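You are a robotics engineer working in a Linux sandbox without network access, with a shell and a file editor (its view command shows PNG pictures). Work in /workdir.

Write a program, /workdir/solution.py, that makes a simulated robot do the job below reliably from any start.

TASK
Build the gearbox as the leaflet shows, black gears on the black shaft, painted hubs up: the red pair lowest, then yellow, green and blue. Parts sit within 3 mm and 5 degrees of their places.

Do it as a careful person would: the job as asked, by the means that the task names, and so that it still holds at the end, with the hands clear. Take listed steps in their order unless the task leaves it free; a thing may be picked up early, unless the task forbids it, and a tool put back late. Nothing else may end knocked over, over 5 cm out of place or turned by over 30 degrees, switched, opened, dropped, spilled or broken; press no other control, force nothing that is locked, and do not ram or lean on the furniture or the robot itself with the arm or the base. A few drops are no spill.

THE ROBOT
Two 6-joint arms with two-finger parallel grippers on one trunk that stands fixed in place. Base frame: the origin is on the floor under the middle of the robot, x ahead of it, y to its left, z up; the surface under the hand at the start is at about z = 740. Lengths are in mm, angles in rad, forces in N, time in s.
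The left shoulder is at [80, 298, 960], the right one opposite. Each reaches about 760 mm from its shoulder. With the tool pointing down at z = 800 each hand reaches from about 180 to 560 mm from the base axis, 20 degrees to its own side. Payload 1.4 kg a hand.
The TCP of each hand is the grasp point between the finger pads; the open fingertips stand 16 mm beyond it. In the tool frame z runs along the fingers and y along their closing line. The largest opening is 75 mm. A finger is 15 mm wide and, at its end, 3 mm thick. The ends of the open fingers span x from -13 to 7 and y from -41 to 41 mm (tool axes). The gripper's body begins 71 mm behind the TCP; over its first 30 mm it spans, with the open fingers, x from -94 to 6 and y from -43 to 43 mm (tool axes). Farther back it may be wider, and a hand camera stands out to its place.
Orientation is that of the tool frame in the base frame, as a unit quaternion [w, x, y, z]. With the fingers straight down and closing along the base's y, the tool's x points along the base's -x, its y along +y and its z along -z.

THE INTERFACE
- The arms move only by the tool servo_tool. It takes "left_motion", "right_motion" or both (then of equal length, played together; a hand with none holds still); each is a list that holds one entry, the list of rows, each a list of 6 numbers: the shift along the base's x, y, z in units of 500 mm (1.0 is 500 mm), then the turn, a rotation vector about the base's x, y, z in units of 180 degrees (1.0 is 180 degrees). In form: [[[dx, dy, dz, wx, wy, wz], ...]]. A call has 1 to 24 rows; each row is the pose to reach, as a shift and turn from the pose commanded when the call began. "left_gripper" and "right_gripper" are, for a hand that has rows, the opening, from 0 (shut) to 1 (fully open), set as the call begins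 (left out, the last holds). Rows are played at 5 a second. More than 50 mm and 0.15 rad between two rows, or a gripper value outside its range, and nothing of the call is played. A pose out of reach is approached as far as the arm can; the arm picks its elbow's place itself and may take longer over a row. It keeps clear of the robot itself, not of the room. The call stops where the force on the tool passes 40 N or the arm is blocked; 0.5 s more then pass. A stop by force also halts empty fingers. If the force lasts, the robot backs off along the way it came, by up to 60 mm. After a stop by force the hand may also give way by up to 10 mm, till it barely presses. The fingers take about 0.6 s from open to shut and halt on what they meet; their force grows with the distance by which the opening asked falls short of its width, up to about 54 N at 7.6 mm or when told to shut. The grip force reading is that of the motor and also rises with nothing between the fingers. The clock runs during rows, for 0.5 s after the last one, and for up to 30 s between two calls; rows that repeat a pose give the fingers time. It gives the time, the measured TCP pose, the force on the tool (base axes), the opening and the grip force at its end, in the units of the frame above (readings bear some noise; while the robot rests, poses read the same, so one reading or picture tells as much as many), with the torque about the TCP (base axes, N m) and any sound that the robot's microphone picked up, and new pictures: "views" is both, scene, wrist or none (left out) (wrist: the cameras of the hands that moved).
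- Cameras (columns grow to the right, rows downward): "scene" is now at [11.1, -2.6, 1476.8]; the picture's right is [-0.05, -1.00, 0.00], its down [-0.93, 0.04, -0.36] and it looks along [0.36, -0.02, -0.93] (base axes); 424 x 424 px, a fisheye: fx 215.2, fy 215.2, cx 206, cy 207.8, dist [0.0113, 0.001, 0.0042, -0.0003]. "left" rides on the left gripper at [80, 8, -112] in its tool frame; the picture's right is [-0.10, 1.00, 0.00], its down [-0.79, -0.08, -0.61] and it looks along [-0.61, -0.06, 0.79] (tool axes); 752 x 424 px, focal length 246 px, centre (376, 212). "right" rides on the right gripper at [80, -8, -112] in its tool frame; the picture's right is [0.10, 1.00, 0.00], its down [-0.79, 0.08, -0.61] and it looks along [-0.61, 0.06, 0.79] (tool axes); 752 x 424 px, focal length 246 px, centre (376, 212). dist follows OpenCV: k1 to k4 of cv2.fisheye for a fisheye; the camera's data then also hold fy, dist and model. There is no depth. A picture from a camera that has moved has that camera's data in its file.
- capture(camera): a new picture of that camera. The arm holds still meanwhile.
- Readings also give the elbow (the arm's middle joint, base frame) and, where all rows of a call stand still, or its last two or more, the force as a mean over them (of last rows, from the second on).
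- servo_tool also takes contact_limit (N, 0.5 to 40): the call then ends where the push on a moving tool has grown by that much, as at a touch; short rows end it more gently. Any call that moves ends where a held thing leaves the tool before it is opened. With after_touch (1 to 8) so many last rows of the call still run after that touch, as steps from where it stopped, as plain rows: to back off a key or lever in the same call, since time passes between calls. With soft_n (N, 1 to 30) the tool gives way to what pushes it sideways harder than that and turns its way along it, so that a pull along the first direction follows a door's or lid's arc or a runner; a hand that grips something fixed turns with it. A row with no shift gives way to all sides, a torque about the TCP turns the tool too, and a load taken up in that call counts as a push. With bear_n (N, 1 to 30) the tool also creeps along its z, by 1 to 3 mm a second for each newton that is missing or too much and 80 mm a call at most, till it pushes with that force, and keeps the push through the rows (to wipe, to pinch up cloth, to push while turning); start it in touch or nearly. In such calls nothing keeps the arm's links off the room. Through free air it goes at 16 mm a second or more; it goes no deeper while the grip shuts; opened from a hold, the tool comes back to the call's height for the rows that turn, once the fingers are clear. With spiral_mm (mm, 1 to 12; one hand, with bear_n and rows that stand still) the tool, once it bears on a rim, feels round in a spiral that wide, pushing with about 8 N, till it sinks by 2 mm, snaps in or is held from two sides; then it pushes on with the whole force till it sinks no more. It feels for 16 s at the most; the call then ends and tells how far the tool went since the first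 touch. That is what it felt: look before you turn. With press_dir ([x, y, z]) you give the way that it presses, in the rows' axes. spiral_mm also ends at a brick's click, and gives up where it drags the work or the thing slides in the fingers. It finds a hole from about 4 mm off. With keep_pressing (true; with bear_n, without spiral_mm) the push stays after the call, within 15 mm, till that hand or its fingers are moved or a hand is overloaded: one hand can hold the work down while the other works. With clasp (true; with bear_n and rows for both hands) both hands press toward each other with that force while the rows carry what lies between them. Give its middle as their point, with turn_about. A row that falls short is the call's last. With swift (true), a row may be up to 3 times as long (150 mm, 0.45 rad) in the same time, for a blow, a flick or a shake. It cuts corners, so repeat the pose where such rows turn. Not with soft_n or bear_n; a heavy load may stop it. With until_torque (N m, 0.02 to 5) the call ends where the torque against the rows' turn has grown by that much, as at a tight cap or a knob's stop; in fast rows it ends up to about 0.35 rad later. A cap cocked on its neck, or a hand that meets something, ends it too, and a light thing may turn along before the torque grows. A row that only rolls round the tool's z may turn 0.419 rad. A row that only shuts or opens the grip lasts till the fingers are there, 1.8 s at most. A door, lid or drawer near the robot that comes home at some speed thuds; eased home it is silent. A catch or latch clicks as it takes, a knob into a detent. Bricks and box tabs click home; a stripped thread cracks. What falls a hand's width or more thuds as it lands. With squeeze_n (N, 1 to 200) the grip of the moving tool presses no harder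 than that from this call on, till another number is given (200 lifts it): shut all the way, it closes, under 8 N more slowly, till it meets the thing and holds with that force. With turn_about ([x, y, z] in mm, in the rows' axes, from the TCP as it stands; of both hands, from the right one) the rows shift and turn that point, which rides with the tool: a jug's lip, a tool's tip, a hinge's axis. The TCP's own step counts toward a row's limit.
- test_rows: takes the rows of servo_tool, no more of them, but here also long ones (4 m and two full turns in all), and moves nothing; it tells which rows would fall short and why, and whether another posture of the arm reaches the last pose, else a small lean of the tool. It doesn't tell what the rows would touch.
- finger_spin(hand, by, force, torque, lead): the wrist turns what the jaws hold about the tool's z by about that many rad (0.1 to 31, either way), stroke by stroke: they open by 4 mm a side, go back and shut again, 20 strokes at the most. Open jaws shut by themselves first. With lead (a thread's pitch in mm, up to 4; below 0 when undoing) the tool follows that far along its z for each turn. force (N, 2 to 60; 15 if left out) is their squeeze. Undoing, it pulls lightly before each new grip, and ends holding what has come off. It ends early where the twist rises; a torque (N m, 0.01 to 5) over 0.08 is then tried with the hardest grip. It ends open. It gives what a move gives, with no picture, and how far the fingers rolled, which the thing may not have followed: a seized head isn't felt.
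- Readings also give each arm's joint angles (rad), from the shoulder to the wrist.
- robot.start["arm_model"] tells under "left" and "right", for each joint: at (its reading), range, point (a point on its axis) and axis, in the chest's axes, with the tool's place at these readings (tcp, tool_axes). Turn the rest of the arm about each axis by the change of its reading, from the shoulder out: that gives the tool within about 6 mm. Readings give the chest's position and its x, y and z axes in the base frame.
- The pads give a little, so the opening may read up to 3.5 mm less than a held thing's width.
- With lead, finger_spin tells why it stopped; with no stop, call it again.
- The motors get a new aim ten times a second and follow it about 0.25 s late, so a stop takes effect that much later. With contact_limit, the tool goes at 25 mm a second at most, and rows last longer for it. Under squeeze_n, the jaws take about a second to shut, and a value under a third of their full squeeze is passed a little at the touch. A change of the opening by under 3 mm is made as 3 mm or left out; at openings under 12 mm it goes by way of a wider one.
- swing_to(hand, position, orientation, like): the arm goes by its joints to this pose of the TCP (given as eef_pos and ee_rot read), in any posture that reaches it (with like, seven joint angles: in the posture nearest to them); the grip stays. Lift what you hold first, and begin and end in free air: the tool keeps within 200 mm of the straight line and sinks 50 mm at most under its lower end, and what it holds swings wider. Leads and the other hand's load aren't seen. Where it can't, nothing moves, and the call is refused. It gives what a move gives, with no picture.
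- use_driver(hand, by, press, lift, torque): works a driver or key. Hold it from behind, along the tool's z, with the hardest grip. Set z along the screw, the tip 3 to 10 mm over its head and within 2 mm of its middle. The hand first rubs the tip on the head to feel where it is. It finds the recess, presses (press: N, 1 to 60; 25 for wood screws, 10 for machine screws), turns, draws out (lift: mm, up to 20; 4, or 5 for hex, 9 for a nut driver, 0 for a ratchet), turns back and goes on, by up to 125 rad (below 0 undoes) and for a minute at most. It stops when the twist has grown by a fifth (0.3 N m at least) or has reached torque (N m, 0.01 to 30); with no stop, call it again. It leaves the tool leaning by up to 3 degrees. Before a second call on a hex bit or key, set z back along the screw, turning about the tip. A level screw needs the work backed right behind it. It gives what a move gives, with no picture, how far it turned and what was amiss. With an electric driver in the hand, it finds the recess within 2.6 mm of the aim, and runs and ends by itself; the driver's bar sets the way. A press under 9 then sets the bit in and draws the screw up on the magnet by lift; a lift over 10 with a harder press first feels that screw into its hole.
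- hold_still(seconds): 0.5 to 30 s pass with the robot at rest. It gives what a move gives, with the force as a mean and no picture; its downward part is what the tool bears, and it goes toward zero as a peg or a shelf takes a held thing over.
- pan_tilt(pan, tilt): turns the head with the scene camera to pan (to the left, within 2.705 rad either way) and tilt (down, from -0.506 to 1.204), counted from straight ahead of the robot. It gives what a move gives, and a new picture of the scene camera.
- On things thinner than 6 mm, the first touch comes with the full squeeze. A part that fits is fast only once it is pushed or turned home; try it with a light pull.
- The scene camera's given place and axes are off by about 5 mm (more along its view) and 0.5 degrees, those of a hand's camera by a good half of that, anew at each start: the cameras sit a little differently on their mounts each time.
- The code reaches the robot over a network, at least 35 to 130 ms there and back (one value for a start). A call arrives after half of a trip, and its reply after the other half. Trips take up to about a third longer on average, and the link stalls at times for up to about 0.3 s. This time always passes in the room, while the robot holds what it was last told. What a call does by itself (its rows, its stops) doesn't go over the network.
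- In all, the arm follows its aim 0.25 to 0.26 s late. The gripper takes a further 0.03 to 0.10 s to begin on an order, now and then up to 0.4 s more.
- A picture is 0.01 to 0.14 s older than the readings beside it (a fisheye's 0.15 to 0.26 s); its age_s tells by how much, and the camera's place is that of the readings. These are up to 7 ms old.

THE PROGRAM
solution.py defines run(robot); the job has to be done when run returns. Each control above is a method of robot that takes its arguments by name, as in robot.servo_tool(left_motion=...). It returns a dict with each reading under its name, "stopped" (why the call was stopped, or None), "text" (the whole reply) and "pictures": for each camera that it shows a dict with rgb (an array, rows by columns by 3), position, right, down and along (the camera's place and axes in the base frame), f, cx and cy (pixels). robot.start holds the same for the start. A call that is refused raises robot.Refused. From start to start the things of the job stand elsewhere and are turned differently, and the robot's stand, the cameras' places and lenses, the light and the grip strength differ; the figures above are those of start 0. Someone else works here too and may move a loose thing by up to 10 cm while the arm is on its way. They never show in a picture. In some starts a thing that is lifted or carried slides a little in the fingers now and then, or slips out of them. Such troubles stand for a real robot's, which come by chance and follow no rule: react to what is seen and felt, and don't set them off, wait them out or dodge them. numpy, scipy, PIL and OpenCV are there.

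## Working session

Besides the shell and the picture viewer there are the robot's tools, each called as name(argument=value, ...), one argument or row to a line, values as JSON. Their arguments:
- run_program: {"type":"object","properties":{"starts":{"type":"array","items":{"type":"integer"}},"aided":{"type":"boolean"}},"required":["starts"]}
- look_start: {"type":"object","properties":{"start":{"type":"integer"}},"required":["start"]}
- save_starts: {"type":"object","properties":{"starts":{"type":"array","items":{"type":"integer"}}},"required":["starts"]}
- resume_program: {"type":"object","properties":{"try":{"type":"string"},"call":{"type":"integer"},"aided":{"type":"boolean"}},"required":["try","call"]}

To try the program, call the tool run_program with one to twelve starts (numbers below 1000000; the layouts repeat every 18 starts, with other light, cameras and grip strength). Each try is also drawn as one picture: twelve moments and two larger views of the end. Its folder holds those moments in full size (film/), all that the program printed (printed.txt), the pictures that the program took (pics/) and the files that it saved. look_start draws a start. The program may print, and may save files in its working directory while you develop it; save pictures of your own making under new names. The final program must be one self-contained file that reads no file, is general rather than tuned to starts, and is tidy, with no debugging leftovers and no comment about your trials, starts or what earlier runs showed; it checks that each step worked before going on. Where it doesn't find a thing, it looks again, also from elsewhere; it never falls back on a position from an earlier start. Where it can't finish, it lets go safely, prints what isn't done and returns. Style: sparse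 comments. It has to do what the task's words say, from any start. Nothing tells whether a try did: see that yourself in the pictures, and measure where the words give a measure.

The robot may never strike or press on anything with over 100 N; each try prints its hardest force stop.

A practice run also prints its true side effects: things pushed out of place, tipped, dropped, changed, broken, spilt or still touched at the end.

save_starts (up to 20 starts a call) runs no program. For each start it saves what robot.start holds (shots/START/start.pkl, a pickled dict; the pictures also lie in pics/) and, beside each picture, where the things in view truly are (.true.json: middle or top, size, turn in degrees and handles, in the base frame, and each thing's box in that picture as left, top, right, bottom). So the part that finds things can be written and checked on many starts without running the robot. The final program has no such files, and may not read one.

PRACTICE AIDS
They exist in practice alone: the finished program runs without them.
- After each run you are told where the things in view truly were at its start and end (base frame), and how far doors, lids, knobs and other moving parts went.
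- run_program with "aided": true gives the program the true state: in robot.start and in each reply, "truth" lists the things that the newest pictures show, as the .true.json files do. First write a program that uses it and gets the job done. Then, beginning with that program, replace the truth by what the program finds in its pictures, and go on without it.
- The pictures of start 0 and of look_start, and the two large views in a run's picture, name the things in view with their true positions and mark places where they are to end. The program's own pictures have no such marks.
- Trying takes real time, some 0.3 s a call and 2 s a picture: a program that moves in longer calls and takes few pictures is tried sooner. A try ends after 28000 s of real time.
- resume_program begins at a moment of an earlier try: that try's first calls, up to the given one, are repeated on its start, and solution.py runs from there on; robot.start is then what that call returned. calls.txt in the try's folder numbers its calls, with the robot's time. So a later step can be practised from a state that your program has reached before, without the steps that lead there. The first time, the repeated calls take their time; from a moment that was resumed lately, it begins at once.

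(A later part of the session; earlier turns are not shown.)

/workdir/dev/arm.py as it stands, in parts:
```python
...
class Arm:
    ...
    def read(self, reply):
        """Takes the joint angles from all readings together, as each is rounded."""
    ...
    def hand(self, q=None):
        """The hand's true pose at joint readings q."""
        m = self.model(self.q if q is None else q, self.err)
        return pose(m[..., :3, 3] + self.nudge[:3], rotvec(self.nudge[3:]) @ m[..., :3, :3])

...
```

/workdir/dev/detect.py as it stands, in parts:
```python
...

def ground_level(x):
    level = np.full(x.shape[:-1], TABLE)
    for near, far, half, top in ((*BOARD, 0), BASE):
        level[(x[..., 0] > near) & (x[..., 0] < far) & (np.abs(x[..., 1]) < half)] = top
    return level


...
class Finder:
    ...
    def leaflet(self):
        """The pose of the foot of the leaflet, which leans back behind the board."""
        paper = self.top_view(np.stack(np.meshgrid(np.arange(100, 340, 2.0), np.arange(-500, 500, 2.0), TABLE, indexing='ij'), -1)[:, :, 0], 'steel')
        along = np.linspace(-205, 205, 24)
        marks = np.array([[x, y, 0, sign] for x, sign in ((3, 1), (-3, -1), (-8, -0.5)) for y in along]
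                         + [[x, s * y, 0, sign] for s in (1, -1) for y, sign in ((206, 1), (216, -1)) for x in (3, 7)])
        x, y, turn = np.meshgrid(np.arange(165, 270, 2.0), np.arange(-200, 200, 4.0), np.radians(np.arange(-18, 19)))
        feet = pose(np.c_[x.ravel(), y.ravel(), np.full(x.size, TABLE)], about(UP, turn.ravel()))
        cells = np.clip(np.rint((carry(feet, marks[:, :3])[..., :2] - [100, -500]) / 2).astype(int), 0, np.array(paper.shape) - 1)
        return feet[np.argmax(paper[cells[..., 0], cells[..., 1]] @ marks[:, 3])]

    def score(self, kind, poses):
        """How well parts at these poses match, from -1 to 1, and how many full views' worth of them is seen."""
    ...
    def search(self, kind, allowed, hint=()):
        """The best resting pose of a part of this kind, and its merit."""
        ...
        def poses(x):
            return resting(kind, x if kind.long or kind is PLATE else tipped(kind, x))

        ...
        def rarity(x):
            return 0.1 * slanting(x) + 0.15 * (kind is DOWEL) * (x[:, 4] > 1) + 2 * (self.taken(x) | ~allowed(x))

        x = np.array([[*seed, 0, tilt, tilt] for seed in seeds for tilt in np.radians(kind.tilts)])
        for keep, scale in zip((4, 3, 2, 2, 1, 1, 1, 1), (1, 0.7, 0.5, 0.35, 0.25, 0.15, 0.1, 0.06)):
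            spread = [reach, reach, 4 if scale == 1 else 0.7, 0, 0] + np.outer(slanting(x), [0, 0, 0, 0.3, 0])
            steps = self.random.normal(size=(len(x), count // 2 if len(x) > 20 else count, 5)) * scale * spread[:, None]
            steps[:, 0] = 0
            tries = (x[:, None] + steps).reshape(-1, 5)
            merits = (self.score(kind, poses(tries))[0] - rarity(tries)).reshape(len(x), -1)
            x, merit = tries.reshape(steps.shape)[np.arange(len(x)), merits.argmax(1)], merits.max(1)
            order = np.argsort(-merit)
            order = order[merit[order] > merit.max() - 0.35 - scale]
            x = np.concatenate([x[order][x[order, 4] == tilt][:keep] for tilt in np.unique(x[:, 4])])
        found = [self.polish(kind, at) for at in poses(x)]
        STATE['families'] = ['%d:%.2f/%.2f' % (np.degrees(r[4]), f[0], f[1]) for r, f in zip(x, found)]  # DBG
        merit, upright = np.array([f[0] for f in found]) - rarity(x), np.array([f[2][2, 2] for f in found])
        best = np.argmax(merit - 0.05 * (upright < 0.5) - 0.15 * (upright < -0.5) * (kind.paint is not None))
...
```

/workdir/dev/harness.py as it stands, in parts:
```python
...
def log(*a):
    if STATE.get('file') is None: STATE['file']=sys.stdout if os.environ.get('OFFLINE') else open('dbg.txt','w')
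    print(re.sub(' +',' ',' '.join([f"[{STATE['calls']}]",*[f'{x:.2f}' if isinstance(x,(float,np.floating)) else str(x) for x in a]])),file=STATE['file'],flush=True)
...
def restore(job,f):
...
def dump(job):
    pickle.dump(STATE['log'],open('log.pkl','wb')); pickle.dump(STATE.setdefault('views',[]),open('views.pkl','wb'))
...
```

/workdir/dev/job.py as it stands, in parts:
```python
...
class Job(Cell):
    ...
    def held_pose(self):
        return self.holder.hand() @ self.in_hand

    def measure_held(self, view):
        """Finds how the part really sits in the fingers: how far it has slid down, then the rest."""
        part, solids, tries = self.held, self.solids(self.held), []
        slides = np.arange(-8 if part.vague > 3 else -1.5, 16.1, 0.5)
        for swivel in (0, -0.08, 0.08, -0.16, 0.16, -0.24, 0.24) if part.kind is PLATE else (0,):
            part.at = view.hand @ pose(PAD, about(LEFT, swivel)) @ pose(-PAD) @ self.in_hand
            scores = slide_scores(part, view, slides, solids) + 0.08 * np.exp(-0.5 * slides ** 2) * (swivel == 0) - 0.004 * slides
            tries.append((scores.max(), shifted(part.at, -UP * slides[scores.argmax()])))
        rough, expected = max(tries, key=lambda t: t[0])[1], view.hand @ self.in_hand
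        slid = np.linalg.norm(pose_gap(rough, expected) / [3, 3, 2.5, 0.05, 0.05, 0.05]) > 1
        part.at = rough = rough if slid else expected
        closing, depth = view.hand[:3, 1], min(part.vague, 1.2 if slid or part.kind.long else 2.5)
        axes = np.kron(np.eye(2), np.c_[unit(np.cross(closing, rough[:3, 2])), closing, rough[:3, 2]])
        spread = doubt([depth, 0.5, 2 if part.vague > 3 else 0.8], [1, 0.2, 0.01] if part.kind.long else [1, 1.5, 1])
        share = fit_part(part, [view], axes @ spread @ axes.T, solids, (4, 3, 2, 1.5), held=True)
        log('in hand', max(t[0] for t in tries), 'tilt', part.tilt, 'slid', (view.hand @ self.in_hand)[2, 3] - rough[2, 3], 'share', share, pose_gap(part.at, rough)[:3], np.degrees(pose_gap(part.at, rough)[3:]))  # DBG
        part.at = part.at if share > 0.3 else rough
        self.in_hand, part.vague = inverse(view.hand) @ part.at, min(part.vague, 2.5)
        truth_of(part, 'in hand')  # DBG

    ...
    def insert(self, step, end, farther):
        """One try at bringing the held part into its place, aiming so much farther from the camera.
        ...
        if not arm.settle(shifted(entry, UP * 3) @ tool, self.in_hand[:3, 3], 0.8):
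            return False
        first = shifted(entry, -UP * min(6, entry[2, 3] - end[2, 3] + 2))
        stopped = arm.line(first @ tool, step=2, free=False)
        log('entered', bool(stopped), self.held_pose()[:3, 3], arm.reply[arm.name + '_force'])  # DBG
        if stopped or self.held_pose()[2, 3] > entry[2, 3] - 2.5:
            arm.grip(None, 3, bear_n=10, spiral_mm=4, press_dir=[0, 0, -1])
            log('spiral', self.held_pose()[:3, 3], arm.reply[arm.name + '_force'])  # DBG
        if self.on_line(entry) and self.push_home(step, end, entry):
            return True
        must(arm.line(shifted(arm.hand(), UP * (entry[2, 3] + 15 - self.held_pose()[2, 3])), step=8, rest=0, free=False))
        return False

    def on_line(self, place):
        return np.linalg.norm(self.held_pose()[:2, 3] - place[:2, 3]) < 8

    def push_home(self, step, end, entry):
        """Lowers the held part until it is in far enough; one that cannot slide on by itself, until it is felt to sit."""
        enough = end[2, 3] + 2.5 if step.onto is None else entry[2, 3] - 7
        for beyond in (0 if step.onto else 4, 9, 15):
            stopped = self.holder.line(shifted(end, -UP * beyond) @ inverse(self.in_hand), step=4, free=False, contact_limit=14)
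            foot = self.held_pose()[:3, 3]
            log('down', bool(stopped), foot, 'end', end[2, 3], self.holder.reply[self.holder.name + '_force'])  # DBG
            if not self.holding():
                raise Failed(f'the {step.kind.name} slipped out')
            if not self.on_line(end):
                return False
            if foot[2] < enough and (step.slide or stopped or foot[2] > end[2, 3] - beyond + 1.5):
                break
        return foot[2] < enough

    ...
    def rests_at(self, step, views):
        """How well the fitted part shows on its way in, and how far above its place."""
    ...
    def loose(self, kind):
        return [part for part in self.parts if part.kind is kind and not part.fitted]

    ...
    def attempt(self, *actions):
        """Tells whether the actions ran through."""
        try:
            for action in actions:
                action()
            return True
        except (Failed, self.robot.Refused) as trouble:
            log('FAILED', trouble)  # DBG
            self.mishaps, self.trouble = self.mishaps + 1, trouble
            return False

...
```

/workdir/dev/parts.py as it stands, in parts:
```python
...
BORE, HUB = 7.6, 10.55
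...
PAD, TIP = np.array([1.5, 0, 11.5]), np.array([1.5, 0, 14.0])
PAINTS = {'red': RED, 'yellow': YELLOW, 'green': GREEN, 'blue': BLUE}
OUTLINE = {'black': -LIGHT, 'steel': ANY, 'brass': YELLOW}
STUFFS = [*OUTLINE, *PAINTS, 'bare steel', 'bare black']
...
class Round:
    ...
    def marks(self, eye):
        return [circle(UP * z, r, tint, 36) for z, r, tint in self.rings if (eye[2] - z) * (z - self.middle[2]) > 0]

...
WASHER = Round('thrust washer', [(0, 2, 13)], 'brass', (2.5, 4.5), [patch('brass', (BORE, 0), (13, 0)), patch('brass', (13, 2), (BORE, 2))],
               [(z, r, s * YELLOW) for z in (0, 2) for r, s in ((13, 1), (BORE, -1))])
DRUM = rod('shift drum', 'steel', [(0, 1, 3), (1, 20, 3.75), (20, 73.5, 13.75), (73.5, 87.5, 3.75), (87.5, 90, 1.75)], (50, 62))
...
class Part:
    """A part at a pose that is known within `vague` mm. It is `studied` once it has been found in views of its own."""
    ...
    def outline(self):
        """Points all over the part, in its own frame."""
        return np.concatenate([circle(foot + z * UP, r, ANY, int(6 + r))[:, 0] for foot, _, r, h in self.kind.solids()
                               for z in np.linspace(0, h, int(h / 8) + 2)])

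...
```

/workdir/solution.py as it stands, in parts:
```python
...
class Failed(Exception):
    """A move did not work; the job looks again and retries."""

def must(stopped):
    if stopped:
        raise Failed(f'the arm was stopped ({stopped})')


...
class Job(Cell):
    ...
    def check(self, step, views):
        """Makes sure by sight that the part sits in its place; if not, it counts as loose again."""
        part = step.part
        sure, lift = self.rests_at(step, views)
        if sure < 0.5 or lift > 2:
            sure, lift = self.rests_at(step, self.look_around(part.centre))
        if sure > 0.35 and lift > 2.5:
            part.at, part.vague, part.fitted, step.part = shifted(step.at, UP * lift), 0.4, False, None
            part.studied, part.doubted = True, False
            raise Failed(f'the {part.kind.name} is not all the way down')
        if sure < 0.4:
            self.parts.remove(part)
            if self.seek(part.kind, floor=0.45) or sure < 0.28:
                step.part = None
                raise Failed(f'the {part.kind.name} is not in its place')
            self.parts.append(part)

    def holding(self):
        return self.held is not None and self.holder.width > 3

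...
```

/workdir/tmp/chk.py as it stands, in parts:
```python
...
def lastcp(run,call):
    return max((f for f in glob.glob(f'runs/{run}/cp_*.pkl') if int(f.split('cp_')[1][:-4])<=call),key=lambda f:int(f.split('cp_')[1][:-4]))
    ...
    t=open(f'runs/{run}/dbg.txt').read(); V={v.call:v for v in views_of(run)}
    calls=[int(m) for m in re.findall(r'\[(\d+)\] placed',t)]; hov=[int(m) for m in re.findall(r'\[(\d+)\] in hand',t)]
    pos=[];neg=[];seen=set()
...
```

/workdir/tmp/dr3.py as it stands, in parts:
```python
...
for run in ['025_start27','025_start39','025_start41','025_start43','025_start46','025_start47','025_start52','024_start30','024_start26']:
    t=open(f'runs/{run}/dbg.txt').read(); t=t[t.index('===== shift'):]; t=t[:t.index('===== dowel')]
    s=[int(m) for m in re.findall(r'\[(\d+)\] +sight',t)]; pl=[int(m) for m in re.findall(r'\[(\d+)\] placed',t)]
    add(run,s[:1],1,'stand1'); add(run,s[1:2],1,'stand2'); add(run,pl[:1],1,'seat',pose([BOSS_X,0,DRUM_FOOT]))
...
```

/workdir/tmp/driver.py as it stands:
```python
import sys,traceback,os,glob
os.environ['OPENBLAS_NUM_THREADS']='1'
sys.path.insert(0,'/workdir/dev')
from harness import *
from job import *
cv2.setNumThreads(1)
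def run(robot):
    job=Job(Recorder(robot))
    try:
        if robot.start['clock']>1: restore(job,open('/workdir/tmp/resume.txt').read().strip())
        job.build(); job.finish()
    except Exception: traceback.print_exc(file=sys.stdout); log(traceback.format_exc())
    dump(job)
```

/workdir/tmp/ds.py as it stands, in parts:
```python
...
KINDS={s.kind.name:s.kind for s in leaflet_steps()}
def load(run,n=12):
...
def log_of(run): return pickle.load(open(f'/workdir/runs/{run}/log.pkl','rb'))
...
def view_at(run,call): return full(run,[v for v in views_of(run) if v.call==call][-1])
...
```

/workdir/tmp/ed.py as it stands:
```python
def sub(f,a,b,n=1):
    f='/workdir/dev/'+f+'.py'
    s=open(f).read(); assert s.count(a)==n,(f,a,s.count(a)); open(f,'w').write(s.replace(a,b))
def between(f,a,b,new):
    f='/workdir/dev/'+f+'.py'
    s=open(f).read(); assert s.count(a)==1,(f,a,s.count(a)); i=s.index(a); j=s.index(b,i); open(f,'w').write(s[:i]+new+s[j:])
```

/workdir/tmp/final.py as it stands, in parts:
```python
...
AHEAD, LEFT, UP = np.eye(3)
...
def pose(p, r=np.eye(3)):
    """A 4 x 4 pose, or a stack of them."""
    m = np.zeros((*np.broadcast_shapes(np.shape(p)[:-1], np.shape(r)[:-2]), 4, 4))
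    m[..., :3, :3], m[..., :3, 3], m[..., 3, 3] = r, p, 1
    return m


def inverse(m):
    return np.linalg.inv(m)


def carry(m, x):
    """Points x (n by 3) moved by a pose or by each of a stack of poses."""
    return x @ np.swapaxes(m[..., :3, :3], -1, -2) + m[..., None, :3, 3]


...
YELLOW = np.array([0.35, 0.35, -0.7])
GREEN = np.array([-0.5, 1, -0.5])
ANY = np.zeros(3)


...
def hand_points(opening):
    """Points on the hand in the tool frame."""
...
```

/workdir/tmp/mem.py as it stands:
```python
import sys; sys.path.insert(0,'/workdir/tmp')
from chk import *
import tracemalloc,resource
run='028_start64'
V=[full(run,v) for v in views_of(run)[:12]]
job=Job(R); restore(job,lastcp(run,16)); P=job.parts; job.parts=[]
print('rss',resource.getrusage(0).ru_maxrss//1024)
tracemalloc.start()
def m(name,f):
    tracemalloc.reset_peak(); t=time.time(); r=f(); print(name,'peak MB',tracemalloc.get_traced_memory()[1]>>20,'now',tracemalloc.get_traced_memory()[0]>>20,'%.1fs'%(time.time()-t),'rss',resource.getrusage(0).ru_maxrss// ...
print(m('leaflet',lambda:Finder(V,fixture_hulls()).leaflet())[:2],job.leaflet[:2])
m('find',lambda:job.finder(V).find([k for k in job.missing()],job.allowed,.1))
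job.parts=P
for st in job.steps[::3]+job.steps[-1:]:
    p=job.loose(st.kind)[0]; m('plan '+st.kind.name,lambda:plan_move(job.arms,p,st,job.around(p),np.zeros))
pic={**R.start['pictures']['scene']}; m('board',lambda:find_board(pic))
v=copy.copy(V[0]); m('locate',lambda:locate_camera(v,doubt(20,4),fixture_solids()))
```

View /workdir/tmp/a.png

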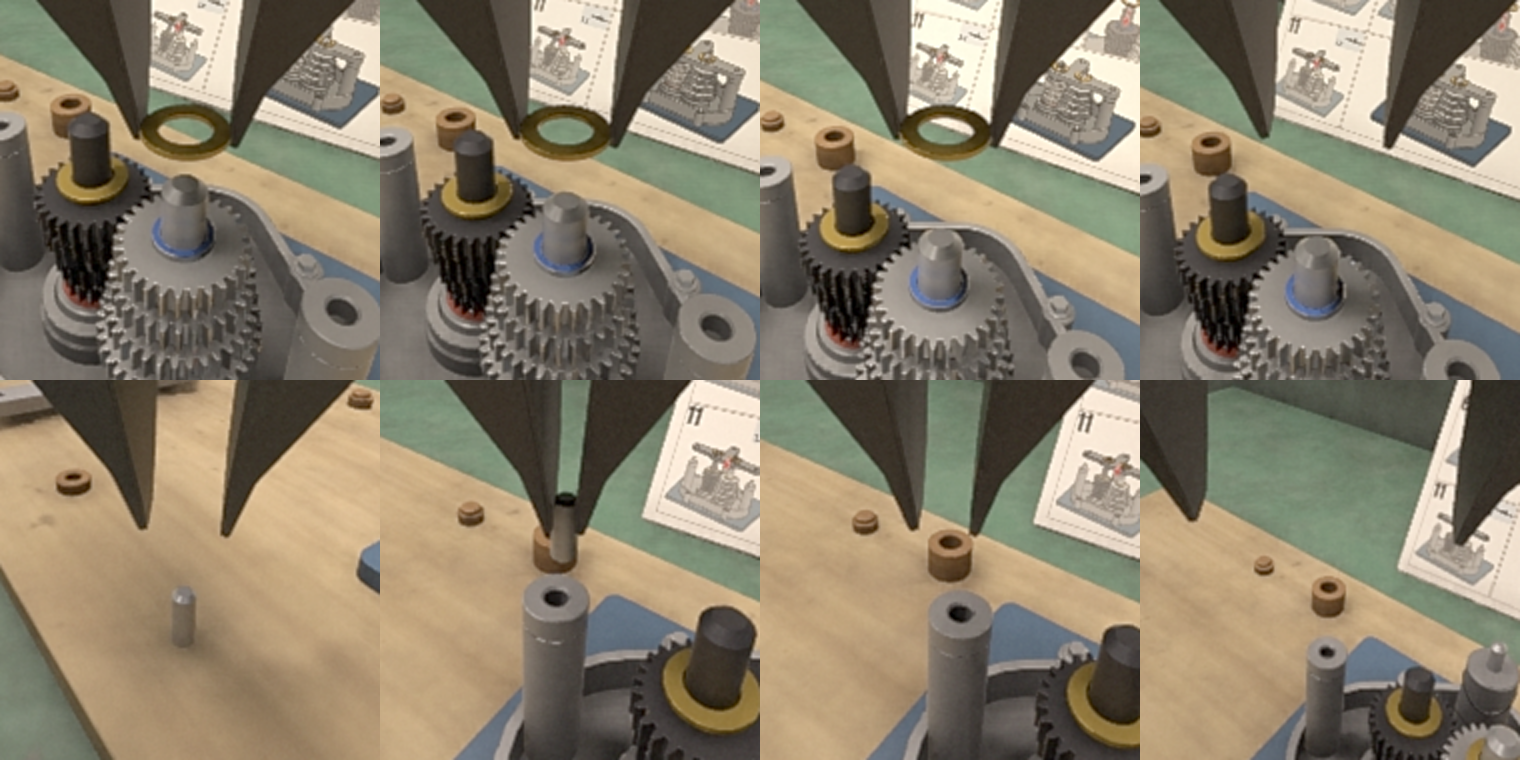

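```bash
cd /workdir; cat > tmp/sp.py <<'E'
import re,glob,sys
for f in sorted(glob.glob('/workdir/runs/02[3-9]*/dbg.txt')+glob.glob('/workdir/runs/03*/dbg.txt')):
    L=open(f).read().split('\n'); name=''
    for i,l in enumerate(L):
        if '=====' in l: name=re.sub(r' gear with the| hub|\[.*?\]|=| [\d.]+$','',l).strip()
        if ' spiral' in l:
            out=[]
            for m in L[i-1:i+8]:
                n=[float(x) for x in re.findall(r'-?\d+\.?\d*',m.split(']',1)[1])] if m else []
                if 'entered' in m and not out: out.append('E%.1f/%.0f'%(n[2],n[-1]))
                elif 'spiral' in m: out.append('S%.1f/%.0f'%(n[2],n[-1]))
                elif 'down' in m: out.append('%s%.1f/%.0f'%('!' if 'True' in m else 'd',n[2],n[-1]))
                elif 'truth' in m: continue
                elif 'placed' in m: out.append('P%.2f'%n[0]); break
                elif 'in hand' in m: out.append('retry'); break
            if re.search(sys.argv[1],name): print(f.split('/')[-2][:3]+'_'+f.split('start')[1][:-8],l.split(']')[0][1:],name,' '.join(out))
E
python3 tmp/sp.py . | sort -k3,4
```

```text
023_23 49 ball bearing E29.1/6 S27.4/4 d26.9/10 P0.76
023_33 32 ball bearing E28.7/8 S27.4/6 d27.7/9 P0.65
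024_20 51 ball bearing E27.6/6 S27.1/11 d24.9/9 P0.83
024_24 58 ball bearing E29.2/4 S25.4/6 d25.0/8 P0.75
024_31 36 ball bearing S23.9/6 d24.7/2 P0.78
024_35 70 ball bearing E29.2/12 S24.7/9 d25.3/8 P0.67
025_41 47 ball bearing E28.2/4 S26.9/5 d27.1/8 P0.80
025_41 69 ball bearing E29.9/6 S30.2/10 d27.8/14 P0.72
025_43 48 ball bearing E28.1/7 S27.7/5 d25.8/10 P0.77
025_47 34 ball bearing E28.2/10 S27.8/7 d27.8/10 P0.80
028_70 32 ball bearing E27.8/5 S25.7/7 d26.1/9 P0.76
028_71 32 ball bearing E27.9/7 S26.5/10 d26.8/10 P0.77
028_64 251 black blue S73.1/5 d75.0/-1 P0.90
028_64 200 black green E112.5/13 S113.2/5 !113.9/3 !115.5/-0 !115.6/-1 retry
028_64 215 black green S61.4/4 d61.5/3 P0.93
028_67 200 black green E112.9/5 S112.5/3 !113.5/4 retry
028_67 213 black green E112.1/12 S112.2/8 !104.5/-2 P0.93
025_41 139 black red E111.7/0 S34.6/3 d36.0/-1 P0.94
023_22 398 dowel pin S80.9/5 d81.6/3 P0.66
023_24 411 dowel pin S55.6/0 d82.2/-1 P0.32
024_24 417 dowel pin S80.7/1 d81.1/6 P0.74
024_31 354 dowel pin S80.4/6 d80.5/7 P0.61
025_39 401 dowel pin S81.2/0 d81.6/4 P0.57
028_64 346 dowel pin S82.4/3 d80.9/6 P0.64
028_66 325 dowel pin S81.0/6 d80.5/8 P0.71
028_67 376 dowel pin E88.5/11 S88.6/5 d87.6/15 d84.9/26 d81.8/26 P0.38
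028_82 327 dowel pin S80.8/4 d81.4/2 P0.64
023_23 473 end plate S106.7/-0 d101.1/12 !103.5/3 !103.4/3 retry
023_23 488 end plate S88.9/5 d89.5/3 P0.72
023_30 389 end plate E111.7/1 S109.6/6 d107.1/13 d105.5/17 d105.5/18 retry
023_30 416 end plate E111.9/-1 S111.2/8 d108.9/16 d107.1/19 d107.0/20 retry
023_30 659 end plate S115.4/2 d109.7/8 d108.0/12 d107.5/12 retry
023_30 670 end plate S113.4/-0 d108.9/7 d107.2/10 d106.3/11 retry
025_40 525 end plate E114.6/-0 S83.8/10 d86.2/10 d84.7/16 P0.72
023_30 321 shift drum S14.8/5 d15.8/3 P0.64
023_31 330 shift drum S14.9/4 d15.3/2 P0.72
024_24 365 shift drum E32.4/-1 S14.0/10 d12.3/13 P0.63
024_30 317 shift drum S16.0/4 d16.2/2 P0.64
024_31 335 shift drum S14.1/2 d14.6/6 P0.70
026_26 189 shift drum S14.8/2 d14.4/1 P0.46
023_33 141 silver red E106.6/-0 S34.0/7 d32.5/9 P0.65
023_33 204 silver yellow S48.3/5 d48.3/4 P0.47
```

```bash
cd /workdir; cat > tmp/sp2.py <<'E'
import sys; sys.path.insert(0,'/workdir/tmp')
from ds import *
def show(run,cs,name):
    L=log_of(run)
    for c in cs:
        n,kw,r=L[c]; T=[t for t in r.get('truth') or [] if t['name']==name]
        s=[l for l in r['text'].split('\n') if 'spiral' in l or 'sank' in l or 'felt' in l or 'touch' in l]
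        print(run,c,r['clock'],r['right_gripper_width'],r['left_gripper_width'],r['right_eef_pos'],r['right_force'],s and s[0][:230])
show('028_start67',range(374,381),'dowel pin'); show('028_start67',[200,213],''); show('028_start64',[200,346],''); show('025_start41',[69],'')
for c in (371,381): print([t for t in log_of('028_start67')[c][2]['truth'] if 'dowel' in t['name']][0]['centre'])
E
python3 tmp/sp2.py
```

```text
028_start67 374 853.4 6.5 32.3 [514.6, -16.1, 874.8] [2.5, 2.0, -0.4] []
028_start67 375 855.6 6.5 32.3 [514.0, -15.1, 871.6] [-1.1, -1.2, 11.2] []
028_start67 376 872.4 6.7 32.3 [513.9, -14.8, 871.5] [-2.8, -2.4, 4.7] the right tool went since the first touch: [0.4, -0.1, -0.1]
028_start67 377 874.0 6.7 32.3 [514.8, -15.6, 869.5] [-4.9, -3.3, 15.2] []
028_start67 378 876.3 6.7 32.3 [514.8, -15.5, 867.9] [-5.3, -3.6, 25.6] []
028_start67 379 879.0 6.7 32.3 [514.6, -15.2, 863.7] [-7.7, -6.2, 26.2] []
028_start67 380 880.6 14.4 32.3 [514.6, -13.8, 858.9] [-3.6, -2.3, 20.4] []
028_start67 200 491.9 33.8 37.4 [516.4, -69.5, 885.6] [-2.4, -1.8, 2.7] the right tool went since the first touch: [-2.3, -0.6, 0.1]
028_start67 213 526.3 33.8 37.4 [515.2, -73.8, 885.0] [2.2, 1.1, 8.2] the right tool went since the first touch: [-0.4, 0.8, -0.7]
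028_start64 200 502.5 33.8 37.3 [520.7, -113.4, 898.0] [-2.0, -1.2, 5.0] the right tool went since the first touch: [-0.6, -1.2, 0.0]
028_start64 346 804.8 35.0 6.6 [262.5, -425.8, 976.2] [0.0, -0.8, -1.6] the left tool went since the first touch: [-0.4, 0.2, -6.7]
025_start41 69 235.0 33.4 41.9 [518.9, -48.6, 810.1] [-0.2, -0.3, 10.1] the right tool went since the first touch: [0.2, 0.3, 0.2]
[520.0, -18.0, 872.0]
[496.0, -51.0, 772.0]
```

```bash
cd /workdir; p(){ awk -F'[][]' -v a=$2 -v b=$3 '$2>=a && $2<=b' runs/$1/dbg.txt | grep -v 'checkpoint\|settle' | cut -c1-110; echo; }; p 028_start67 186 216; p 028_start64 186 218
```

```text
[186] placed 0.61 -0.47 1
[186] truth placed [-1. -1. -1.] [0]
[186] ===== black gear with the green hub [-61.11 147.29 6.73] 0.03
[186] plan right cost 0.14 pick 0.04 pitch 20.00 width 35.00 own 0.02 via None
[188] sight 1.16 share 1.00 seen 1.63 [-0.13 -0.47 0.11]
[189] sight 0.86 share 1.00 seen 1.59 [-0.13 -0.09 -0.11]
[194] gripped 33.80 35.00 [-0.81 0.09 -1.46]
[194] truth at grip [ 1.4 -0.7 -0.2] [1]
[197] in hand 0.66 tilt 1.34 slid 0.00 share 0.32 [-0.18 -0.18 -0.02] [-0.03 0.06 0. ]
[197] truth in hand [ 0.5 -0.5 -1.4] [1]
[197] shaft top [ 0.27 20.93]
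[199] entered False [ 4.29 22.81 112.86] [0.5, 0.6, 4.9]
[200] spiral [ 2.38 22.34 112.5 ] [-2.4, -1.8, 2.7]
[201] STOPPED stopped in row 5 (right hand): the force on the tool changed by as much as was asked; the comman
[201] down True [ 8.77 25.33 113.5 ] end 61.00 [-0.7, -0.1, 3.6]
[204] in hand 0.42 tilt 0.28 slid 0.00 share 0.15 [1.02 1.3 0.21] [-0.27 0.1 -0. ]
[204] truth in hand [ 0.5 1.1 -0.4] [6]
[204] shaft top [ 0.28 20.84]
[212] entered False [ 0.07 20.82 112.12] [1.2, -1.0, 11.8]
[213] spiral [ 0.63 20.12 112.21] [2.2, 1.1, 8.2]
[214] STOPPED stopped in row 6 (right hand): the force on the tool changed by as much as was asked; the comman
[214] down True [ 1.79 20.57 104.46] end 61.00 [-0.9, 0.1, -1.6]
[216] placed 0.93 -0.35 1
[216] truth placed [ 0. -1. -1.] [0]
[216] ===== silver gear with the green hub [ 12.1 -140.12 6.35] 0.03
[216] plan right cost 0.27 pick 0.10 pitch 15.00 width 47.00 own 0.02 via None

[188] gripped 33.80 35.00 [-1.07 -0.66 -0.52]
[188] truth at grip [ 0.7 0.5 -0.3] [0]
[191] in hand 0.68 tilt 0.43 slid 0.00 share 0.65 [-0.5 -0.73 -0.18] [-0.14 0.26 0. ]
[191] truth in hand [ 1.2 0.4 -2. ] [0]
[191] shaft top [ 0. 21.]
[199] entered False [ 1.7 20.19 112.48] [0.1, 0.1, 12.9]
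[200] spiral [ 1.19 18.57 113.16] [-2.0, -1.2, 5.0]
[201] STOPPED stopped in row 6 (right hand): the force on the tool changed by as much as was asked; the comman
[201] down True [ 5.46 20.84 113.93] end 61.00 [-3.3, -1.6, 2.6]
[202] STOPPED stopped in row 5 (right hand): the force on the tool changed by as much as was asked; the comman
[202] down True [ 7.48 21.79 115.46] end 61.00 [-2.0, -0.8, -0.1]
[203] STOPPED stopped in row 5 (right hand): the force on the tool changed by as much as was asked; the comman
[203] down True [ 8.06 23.25 115.63] end 61.00 [-2.3, -1.4, -0.7]
[206] in hand 0.72 tilt 0.10 slid 0.00 share 0.61 [-0.08 -0.09 -0.01] [-0.26 0.12 -0. ]
[206] truth in hand [ 1.3 1.2 -1.8] [0]
[206] shaft top [ 0.03 20.76]
[214] entered False [ 1.7 20.68 113.5 ] [1.1, 0.6, 9.4]
[215] STOPPED stopped in row 3 (right hand): it sank and bears again, or is held from two sides; the commanded
[215] spiral [-0.3 23.24 61.41] [-0.9, -0.3, 4.1]
[216] down False [-0.04 21.68 61.45] end 61.00 [1.5, 1.0, 2.6]
[218] placed 0.93 0.83 1
[218] truth placed [ 1. 3. -1.] [0]
[218] ===== silver gear with the green hub [ 8.27 -311.53 6.57] 0.03
[218] plan right cost 0.16 pick 0.02 pitch 15.00 width 47.00 own 0.02 via None
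```

```bash
cd /workdir; cat > tmp/sl.py <<'E'
import re,glob,sys,collections,numpy as np
S=collections.defaultdict(list)
for f in sorted(glob.glob('/workdir/runs/02[4-9]*/dbg.txt')+glob.glob('/workdir/runs/03*/dbg.txt')):
    L=open(f).read().split('\n'); name=''
    for i,l in enumerate(L):
        if '=====' in l: name=re.sub(r' gear with the| hub|\[.*?\]|=| [\d.]+$','',l).strip()
        if '] in hand' in l:
            n=[float(x) for x in re.findall(r'-?\d+\.?\d*',l.split(']',1)[1])]
            t=[float(x) for x in re.findall(r'-?\d+\.?\d*',L[i+1].split(']',1)[1])] if 'truth' in L[i+1] else [0]*4
            S[name].append((n[0],n[3],np.hypot(*t[:2]),t[2]))
            if abs(n[2])>.1 or np.hypot(*t[:2])>2.6 or abs(t[2])>2.6: print(f.split('/')[-2][:3]+'_'+f.split('start')[1][:-8],l.split(']')[0][1:],name,'score',n[0],'slid',n[2],'share',n[3],'err',t)
for k,v in S.items():
    v=np.array(v); print(k,len(v),'score',np.percentile(v[:,0],[0,10,50]).round(2),'share',np.percentile(v[:,1],[0,10,50]).round(2),'xy',np.percentile(v[:,2],[50,90]).round(1))
E
python3 tmp/sl.py
```

```text
024_26 275 thrust washer score 0.29 slid 0.0 share 0.53 err [2.8, 2.2, -1.1, 1.0]
024_27 344 silver blue score 0.59 slid 0.0 share 0.44 err [2.1, 1.7, -1.3, 1.0]
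024_31 238 black blue score 0.58 slid 4.5 share 0.65 err [-1.1, -0.3, 2.8, 3.0]
025_39 245 silver green score 0.74 slid 0.0 share 0.56 err [0.6, -0.2, -2.7, 4.0]
025_40 423 shift drum score 0.66 slid 0.0 share 0.53 err [0.4, 0.8, 2.7, 178.0]
025_40 455 shift drum score 0.46 slid 3.5 share 0.55 err [-1.2, -0.9, 3.0, 179.0]
025_41 328 silver blue score 0.68 slid 4.0 share 0.67 err [-0.1, 1.1, 2.5, 5.0]
025_41 455 end plate score 0.58 slid 1.06 share 0.81 err [0, 0, 0, 0]
025_43 205 silver green score 0.52 slid 4.0 share 0.51 err [0.1, 0.9, -0.4, 4.0]
025_46 123 silver red score 0.62 slid 0.0 share 0.65 err [0.5, 2.6, -2.5, 1.0]
025_46 224 black blue score 0.36 slid 0.0 share 0.08 err [0.6, -1.6, -4.3, 1.0]
025_46 314 dowel pin score 0.86 slid 0.0 share 0.61 err [2.2, -1.7, 1.3, 0.0]
025_47 347 thrust washer score 0.14 slid 3.5 share 0.4 err [-0.1, -0.7, 1.4, 1.0]
028_66 354 end plate score 0.63 slid 1.38 share 0.81 err [0, 0, 0, 0]
028_67 258 black blue score 0.74 slid 4.5 share 1.0 err [-0.6, -0.5, 0.1, 1.0]
028_70 272 thrust washer score 0.38 slid 0.0 share 0.49 err [1.9, -2.0, 0.3, 1.0]
028_70 292 thrust washer score 0.15 slid 8.0 share 0.12 err [-1.6, -1.3, 8.5, 1.0]
028_70 294 thrust washer score 0.15 slid 5.0 share 0.16 err [-1.5, -1.5, 14.0, 0.0]
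028_70 296 thrust washer score 0.15 slid 5.5 share 0.11 err [-2.1, -1.2, 19.2, 1.0]
028_70 297 thrust washer score 0.18 slid 0.0 share 0.11 err [-1.9, -1.7, 19.5, 1.0]
028_82 272 thrust washer score 0.26 slid 0.0 share 0.18 err [-3.7, 2.6, 2.5, 1.0]
028_84 420 end plate score 0.59 slid -3.64 share 0.81 err [0, 0, 0, 0]
ball bearing 50 score [0.48 0.65 0.78] share [0.34 0.55 0.74] xy [0.5 1.2]
black shaft 24 score [0.42 0.46 0.55] share [0.33 0.41 0.46] xy [0.7 1.1]
silver shaft 24 score [0.78 0.81 0.9 ] share [0.44 0.48 0.66] xy [0.5 0.8]
black red 27 score [0.31 0.48 0.64] share [0.   0.   0.54] xy [0.8 1.6]
silver red 30 score [0.4  0.59 0.65] share [0.18 0.49 0.69] xy [0.6 1.8]
black yellow 28 score [0.41 0.58 0.73] share [0.18 0.39 0.73] xy [0.8 1.6]
silver yellow 26 score [0.44 0.54 0.67] share [0.28 0.46 0.68] xy [0.7 1.4]
black green 26 score [0.42 0.61 0.78] share [0.15 0.28 0.7 ] xy [1.1 1.8]
silver green 28 score [0.42 0.52 0.62] share [0.26 0.37 0.55] xy [0.6 1.3]
black blue 30 score [0.3  0.47 0.74] share [0.08 0.21 0.76] xy [1.1 1.6]
silver blue 26 score [0.49 0.55 0.63] share [0.22 0.41 0.63] xy [0.8 1.7]
thrust washer 49 score [0.14 0.2  0.38] share [0.11 0.24 0.43] xy [1.  2.5]
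shift drum 28 score [0.46 0.65 0.8 ] share [0.43 0.53 0.63] xy [0.6 1.3]
dowel pin 44 score [0.56 0.75 0.82] share [0.34 0.47 0.55] xy [1.1 2.2]
end plate 29 score [0.38 0.57 0.77] share [0.57 0.74 0.84] xy [0. 0.]
```

```bash
cd /workdir; cat > tmp/hs.py <<'E'
import sys; sys.path.insert(0,'/workdir/tmp')
from chk import *
def cases(pat,runs):
    out=[]
    for f in runs:
        run=f.split('/')[-1]; L=open(f+'/dbg.txt').read().split('\n'); name=''
        for i,l in enumerate(L):
            if '=====' in l: name=re.search(r'===== (.*?) \[',l).group(1)
            if '] in hand' in l and re.search(pat,name):
                c=int(l.split(']')[0][1:]); job=Job(R); restore(job,lastcp(run,c)); v=view_at(run,c)
                T=[np.array(t['centre'])-STATE['origin'] for t in log_of(run)[c][2]['truth'] if NAMES.get(t['name'],t['name'])==name]
                pad=carry(v.hand,PAD[None])[0]; T=[t for t in T if np.linalg.norm(t-pad)<45]
                if T:
                    v.img=v.img.astype(np.uint8); out.append((run,c,name,v,min(T,key=lambda t:np.linalg.norm(t-pad)),[(p.kind.name,p.at) for p in job.parts if p.fitted]))
    return out
if __name__=='__main__':
    runs=[r for r in sorted(glob.glob('/workdir/runs/02[458]_*')) if os.path.exists(r+'/views.pkl')]
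    D=cases('washer|gear|dowel',runs); print(len(D)); pickle.dump(D,open('tmp/held.pkl','wb'))
E
python3 tmp/hs.py
cat > tmp/hs2.py <<'E'
import sys; sys.path.insert(0,'/workdir/tmp')
from chk import *
import parts as P
D=pickle.load(open('tmp/held.pkl','rb'))
def ev(pat,dz=0,noise=.8,vague=2.5,show=False):
    rnd=np.random.default_rng(1); rows=[]
    for run,c,name,v,t,fitted in D:
        if not re.search(pat,name): continue
        v=copy.copy(v); v.img=v.img.astype(np.float32); k=KINDS[name]; job=Job(R); job.parts=[Part(KINDS[n],a) for n,a in fitted]
        e=rnd.normal(size=3)*noise; e-=v.hand[:3,1]*(e@v.hand[:3,1])*.7
        p=Part(k,pose(t-k.middle+e+UP*dz),vague); job.held=p; job.parts.append(p); job.in_hand=inverse(v.hand)@p.at
        got=[]; builtins.log=lambda *a:got.append(a); job.measure_held(v); a=got[-1]
        rows.append((a[1],a[7],np.linalg.norm((p.centre-t)[:2]),abs((p.centre-t)[2]),a[5]))
        if show and (rows[-1][2]>2.6 or rows[-1][3]>2.6): print('  ',run,c,name,np.round(rows[-1],2))
    r=np.array(rows); print(pat,dz,len(r),'score',np.percentile(r[:,0],[0,10,50]),'share',np.percentile(r[:,1],[0,10,50]),'xy',np.percentile(r[:,2],[50,90,100]),'z',np.percentile(r[:,3],[50,90,100]))
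if __name__=='__main__':
  for tint in (YELLOW,np.array([.25,.25,-.8]),np.array([.15,.15,-.8]),np.array([0,0,-.7])):
    P.WASHER.rings=[(z,r,s*tint) for z in (0,2) for r,s in ((13,1),(BORE,-1))]; P.OUTLINE['brass']=tint
    print(tint); ev('washer'); ev('washer',3.5)
E
python3 tmp/hs2.py
```

```text
314
[ 0.35  0.35 -0.7 ]
washer 0 49 score [0.16 0.22 0.35] share [0.22 0.29 0.43] xy [0.56 1.37 2.35] z [0.39 1.24 3.82]
washer 3.5 49 score [0.12 0.17 0.28] share [0.18 0.31 0.46] xy [0.49 1.11 2.43] z [0.88 1.71 4.18]
[ 0.25  0.25 -0.8 ]
washer 0 49 score [0.56 0.6  0.69] share [0.38 0.46 0.61] xy [0.72 1.58 1.99] z [0.38 0.84 2.05]
washer 3.5 49 score [0.48 0.52 0.61] share [0.38 0.46 0.58] xy [0.73 2.05 3.67] z [0.41 1.32 2.36]
[ 0.15  0.15 -0.8 ]
washer 0 49 score [0.62 0.68 0.79] share [0.37 0.47 0.62] xy [0.76 1.55 2.04] z [0.4  0.83 1.9 ]
washer 3.5 49 score [0.56 0.59 0.71] share [0.33 0.47 0.61] xy [0.52 2.19 3.38] z [0.4  1.77 2.98]
[ 0.   0.  -0.7]
washer 0 49 score [0.65 0.7  0.84] share [0.38 0.48 0.66] xy [0.79 1.7  2.03] z [0.39 0.83 1.9 ]
washer 3.5 49 score [0.58 0.61 0.76] share [0.32 0.46 0.64] xy [0.68 2.62 3.35] z [0.52 2.31 3.  ]
```

```bash
cd /workdir; cat tmp/stock.py | head -30; cd tmp; python3 - <<'E'
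from ed import *
sub('vision',"ANY = np.zeros(3)\n","BRASS = np.array([0.25, 0.25, -0.8])\nANY = np.zeros(3)\n")
sub('parts',"'brass': YELLOW}","'brass': BRASS}")
sub('parts',"[(z, r, s * YELLOW) for z in (0, 2)","[(z, r, s * BRASS) for z in (0, 2)")
sub('job','''        slides = np.arange(-8 if part.vague > 3 else -1.5, 16.1, 0.5)
''','''        overlap = carry(view.hand @ self.in_hand, part.outline())[:, 2].max() - carry(view.hand, hand_points(0))[:, 2].min()
        slides = np.arange(-8 if part.vague > 3 else -1.5, np.clip(overlap + 1.5, 0.1, 16.1), 0.5)
''')
sub('job','''        rough, expected = max(tries, key=lambda t: t[0])[1], view.hand @ self.in_hand
        slid = np.linalg.norm(''','''        (score, rough), expected = max(tries, key=lambda t: t[0]), view.hand @ self.in_hand
        slid = score > 0.3 and np.linalg.norm(''')
sub('job','''        if self.on_line(entry) and self.push_home(step, end, entry):
            return True
''','''        if self.on_line(entry) and self.held_pose()[2, 3] < entry[2, 3] - 1.5 and self.push_home(step, end, entry):
            return True
        self.held.vague = 3.5
''')
sub('job','''            if not self.on_line(end):
                return False
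''','''            jammed = self.holder.reply[self.holder.name + '_force'][2] > 19 and foot[2] > enough
            if jammed or not self.on_line(end):
                return False
''')
sub('detect','''        cells = np.clip(np.rint((carry(feet, marks[:, :3])[..., :2] - [100, -500]) / 2).astype(int), 0, np.array(paper.shape) - 1)
        return feet[np.argmax(paper[cells[..., 0], cells[..., 1]] @ marks[:, 3])]
''','''
        def match(feet):
            cells = np.clip(np.rint((carry(feet, marks[:, :3])[..., :2] - [100, -500]) / 2).astype(int), 0, np.array(paper.shape) - 1)
            return paper[cells[..., 0], cells[..., 1]] @ marks[:, 3]

        return feet[np.argmax(in_pieces(match, feet))]
''')
sub('detect','''            merits = (self.score(kind, poses(tries))[0] - rarity(tries)).reshape(len(x), -1)''','''            merits = in_pieces(lambda x: self.score(kind, poses(x))[0] - rarity(x), tries).reshape(len(x), -1)''')
sub('detect','''def ground_level(x):''','''def in_pieces(function, rows):
    """Applies a function to many rows with little memory."""
    return np.concatenate([function(rows[k:k + 300]) for k in range(0, len(rows), 300)])


def ground_level(x):''')
E
cd ..; python3 tmp/mem.py; python3 tmp/chk.py 028_start64 028_start66 028_start82 028_start84 025_start47 | awk '{print $1,$2,$(NF-5),$(NF-4),$(NF-3),$(NF-2),$(NF-1),$NF}'
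```

```text
import sys; sys.path.insert(0,'/workdir/tmp')
from chk import *
for run in sys.argv[1:]:
    job=Job(R); V=[full(run,v) for v in views_of(run)[:12]]
    if V[0].call==V[1].call:
        M=sorted(picmap(run)); V=[full(run,v,c) for v,c in zip(views_of(run)[:12],M)]
    t0=time.time()
    job.leaflet = Finder(V, fixture_hulls()).leaflet(); finder=job.finder(V)
    job.parts = [Part(kind, at, 0.4) for kind, at in HOLDERS if finder.polish(kind, at, 0.4)[0] > 0.15]
    n=len(job.parts)
    job.parts += job.finder(V).find(job.missing(), job.allowed, 0.1)
    T=[t for _,_,r in log_of(run)[:17] for t in r.get('truth') or []]
    o=np.array([t['centre'] for t in T if t['name']=='main shaft'][0])-[105,150,49.5]
    out=[]
    for p in job.parts[n:]:
        c=[t for t in T if NAMES.get(t['name'],t['name'])==p.kind.name]
        if not c: out.append(f'{p.kind.name} no truth {p.merit:.2f}'); continue
        t=min(c,key=lambda t:np.linalg.norm(t['centre']-o-p.centre)); e=np.linalg.norm(t['centre']-o-p.centre); tilt=([v for k,v in t.items() if 'tilt' in k or 'tip' in k]+[0])[0]
        if e>2.5 or abs(tilt-p.tilt)>8 or p.merit<.4: out.append(f"{p.kind.name.replace(' gear with the','')} err {e:.1f} tilt {p.tilt:.0f}/{tilt} m {p.merit:.2f}")
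    print(run,n,'%ds'%(time.time()-t0),'missing',[k.name for k in job.missing()],out,flush=True)
rss 144
leaflet peak MB 119 now 89 2.9s rss 290
[[   0.99    0.1     0.    203.  ]
 [  -0.1     0.99    0.   -124.  ]] [[   0.99    0.1     0.    203.  ]
 [  -0.1     0.99    0.   -124.  ]]
find peak MB 91 now 65 71.4s rss 290
plan ball bearing peak MB 71 now 65 5.5s rss 290
plan silver shaft peak MB 69 now 65 0.4s rss 290
plan black gear with the yellow hub peak MB 79 now 65 6.2s rss 290
plan silver gear with the green hub peak MB 75 now 65 0.8s rss 290
plan thrust washer peak MB 69 now 65 0.4s rss 290
plan dowel pin peak MB 70 now 65 0.5s rss 290
plan end plate peak MB 67 now 65 0.1s rss 290
board peak MB 85 now 65 0.4s rss 290
locate peak MB 119 now 65 2.3s rss 294
028_start64 + 0.53 0.60 0.72 0.64 0.59 0.78
- 0.22 0.36 0.20 0.22 0.24 0.10 0.16
028_start66 + 0.70 0.73 0.70 0.71 0.71 0.80
- 0.22 0.36 0.24 0.26 0.24 0.11 0.20
028_start82 + 0.61 0.68 0.69 0.64 0.56 0.77
- 0.20 0.35 0.24 0.28 0.35 0.12 0.14
028_start84 + 0.62 0.74 0.75 0.67 0.72 0.80
- 0.19 0.37 0.23 0.21 0.24 0.08 0.19
025_start47 + 0.73 0.60 0.61 0.66 0.51 0.82
- 0.20 0.38 0.22 0.25 0.34 0.02 0.17
```

```bash
cd /workdir; cat > tmp/chk2.py <<'E'
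import sys; sys.path.insert(0,'/workdir/tmp')
from hs2 import *
C=[]
for f in sorted(glob.glob('/workdir/runs/02[58]_*')):
    run=f.split('/')[-1]; t=open(f+'/dbg.txt').read()
    if '===== shift' not in t: continue
    t=t[t.index('===== thrust'):t.index('===== shift')]
    hov=[int(m) for m in re.findall(r'\[(\d+)\] in hand',t)]; seen=set()
    for c in [int(m) for m in re.findall(r'\[(\d+)\] placed',t)]:
        job=Job(R); restore(job,lastcp(run,c-1)); st=[s for s in job.steps if not s.part][0]; k=job.steps.index(st)
        if k in seen or st.kind is not WASHER: continue
        seen.add(k); st.part=job.loose(WASHER)[0]; C.append((job,st,view_at(run,c),view_at(run,max(x for x in hov if x<c))))
for tint in (YELLOW,np.array([.31,.31,-.74]),np.array([.28,.28,-.77]),np.array([.25,.25,-.8])):
    P.WASHER.rings=[(z,r,s*tint) for z in (0,2) for r,s in ((13,1),(BORE,-1))]; P.OUTLINE['brass']=tint
    print(tint); ev('washer'); builtins.log=lambda *a:None
    pos=np.sort([job.rests_at(st,[a])[0] for job,st,a,b in C]); neg=[]
    for job,st,a,b in C:
        d=st.depth; st.depth=.1; neg.append(job.rests_at(st,[b])[0]); st.depth=d
    print('+',pos[:5],np.median(pos),'-',np.sort(neg)[-5:])
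E
python3 tmp/chk2.py
```

```text
[ 0.35  0.35 -0.7 ]
washer 0 49 score [0.16 0.22 0.35] share [0.22 0.29 0.43] xy [0.56 1.37 2.35] z [0.39 1.16 1.72]
+ [0.56 0.61 0.66 0.66 0.67] 0.7375952418855534 - [0.31 0.31 0.32 0.33 0.34]
[ 0.31  0.31 -0.74]
washer 0 49 score [0.31 0.44 0.52] share [0.37 0.44 0.54] xy [0.62 1.39 2.16] z [0.38 0.87 1.86]
+ [0.57 0.59 0.63 0.63 0.64] 0.6826873603167314 - [0.32 0.32 0.34 0.34 0.36]
[ 0.28  0.28 -0.77]
washer 0 49 score [0.47 0.55 0.61] share [0.39 0.45 0.56] xy [0.62 1.42 2.15] z [0.4  0.87 2.  ]
+ [0.56 0.57 0.58 0.59 0.59] 0.6495811477069682 - [0.34 0.35 0.35 0.36 0.37]
[ 0.25  0.25 -0.8 ]
washer 0 49 score [0.56 0.6  0.69] share [0.38 0.46 0.61] xy [0.72 1.58 1.99] z [0.38 0.84 2.05]
+ [0.53 0.56 0.56 0.57 0.57] 0.6402039139780726 - [0.36 0.36 0.37 0.38 0.4 ]
```

```bash
cd /workdir/tmp; python3 - <<'E'
from ed import *
sub('vision',"[0.25, 0.25, -0.8]","[0.28, 0.28, -0.77]")
sub('job',"""            self.parts.append(part)

    def holding""","""            self.parts.append(part)
            print(f'The {part.kind.name} shows only faintly in its place, but nowhere else.')

    def holding""")
sub('job',"""            log('FAILED', trouble)  # DBG
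""","""            log('FAILED', trouble)  # DBG
            print('Setback:', trouble)
""")
sub('job',"""def must(stopped):
    if stopped:
        raise Failed(f'the arm was stopped ({stopped})')""","""def must(stopped):
    if stopped:
        raise Failed(stopped.split(';')[0])""")
E
cd ..; python3 tmp/stock.py 028_start70 028_start82; cp tmp/driver.py solution.py
```

```text
028_start70 5 40s missing [] []
028_start82 5 39s missing [] []
```

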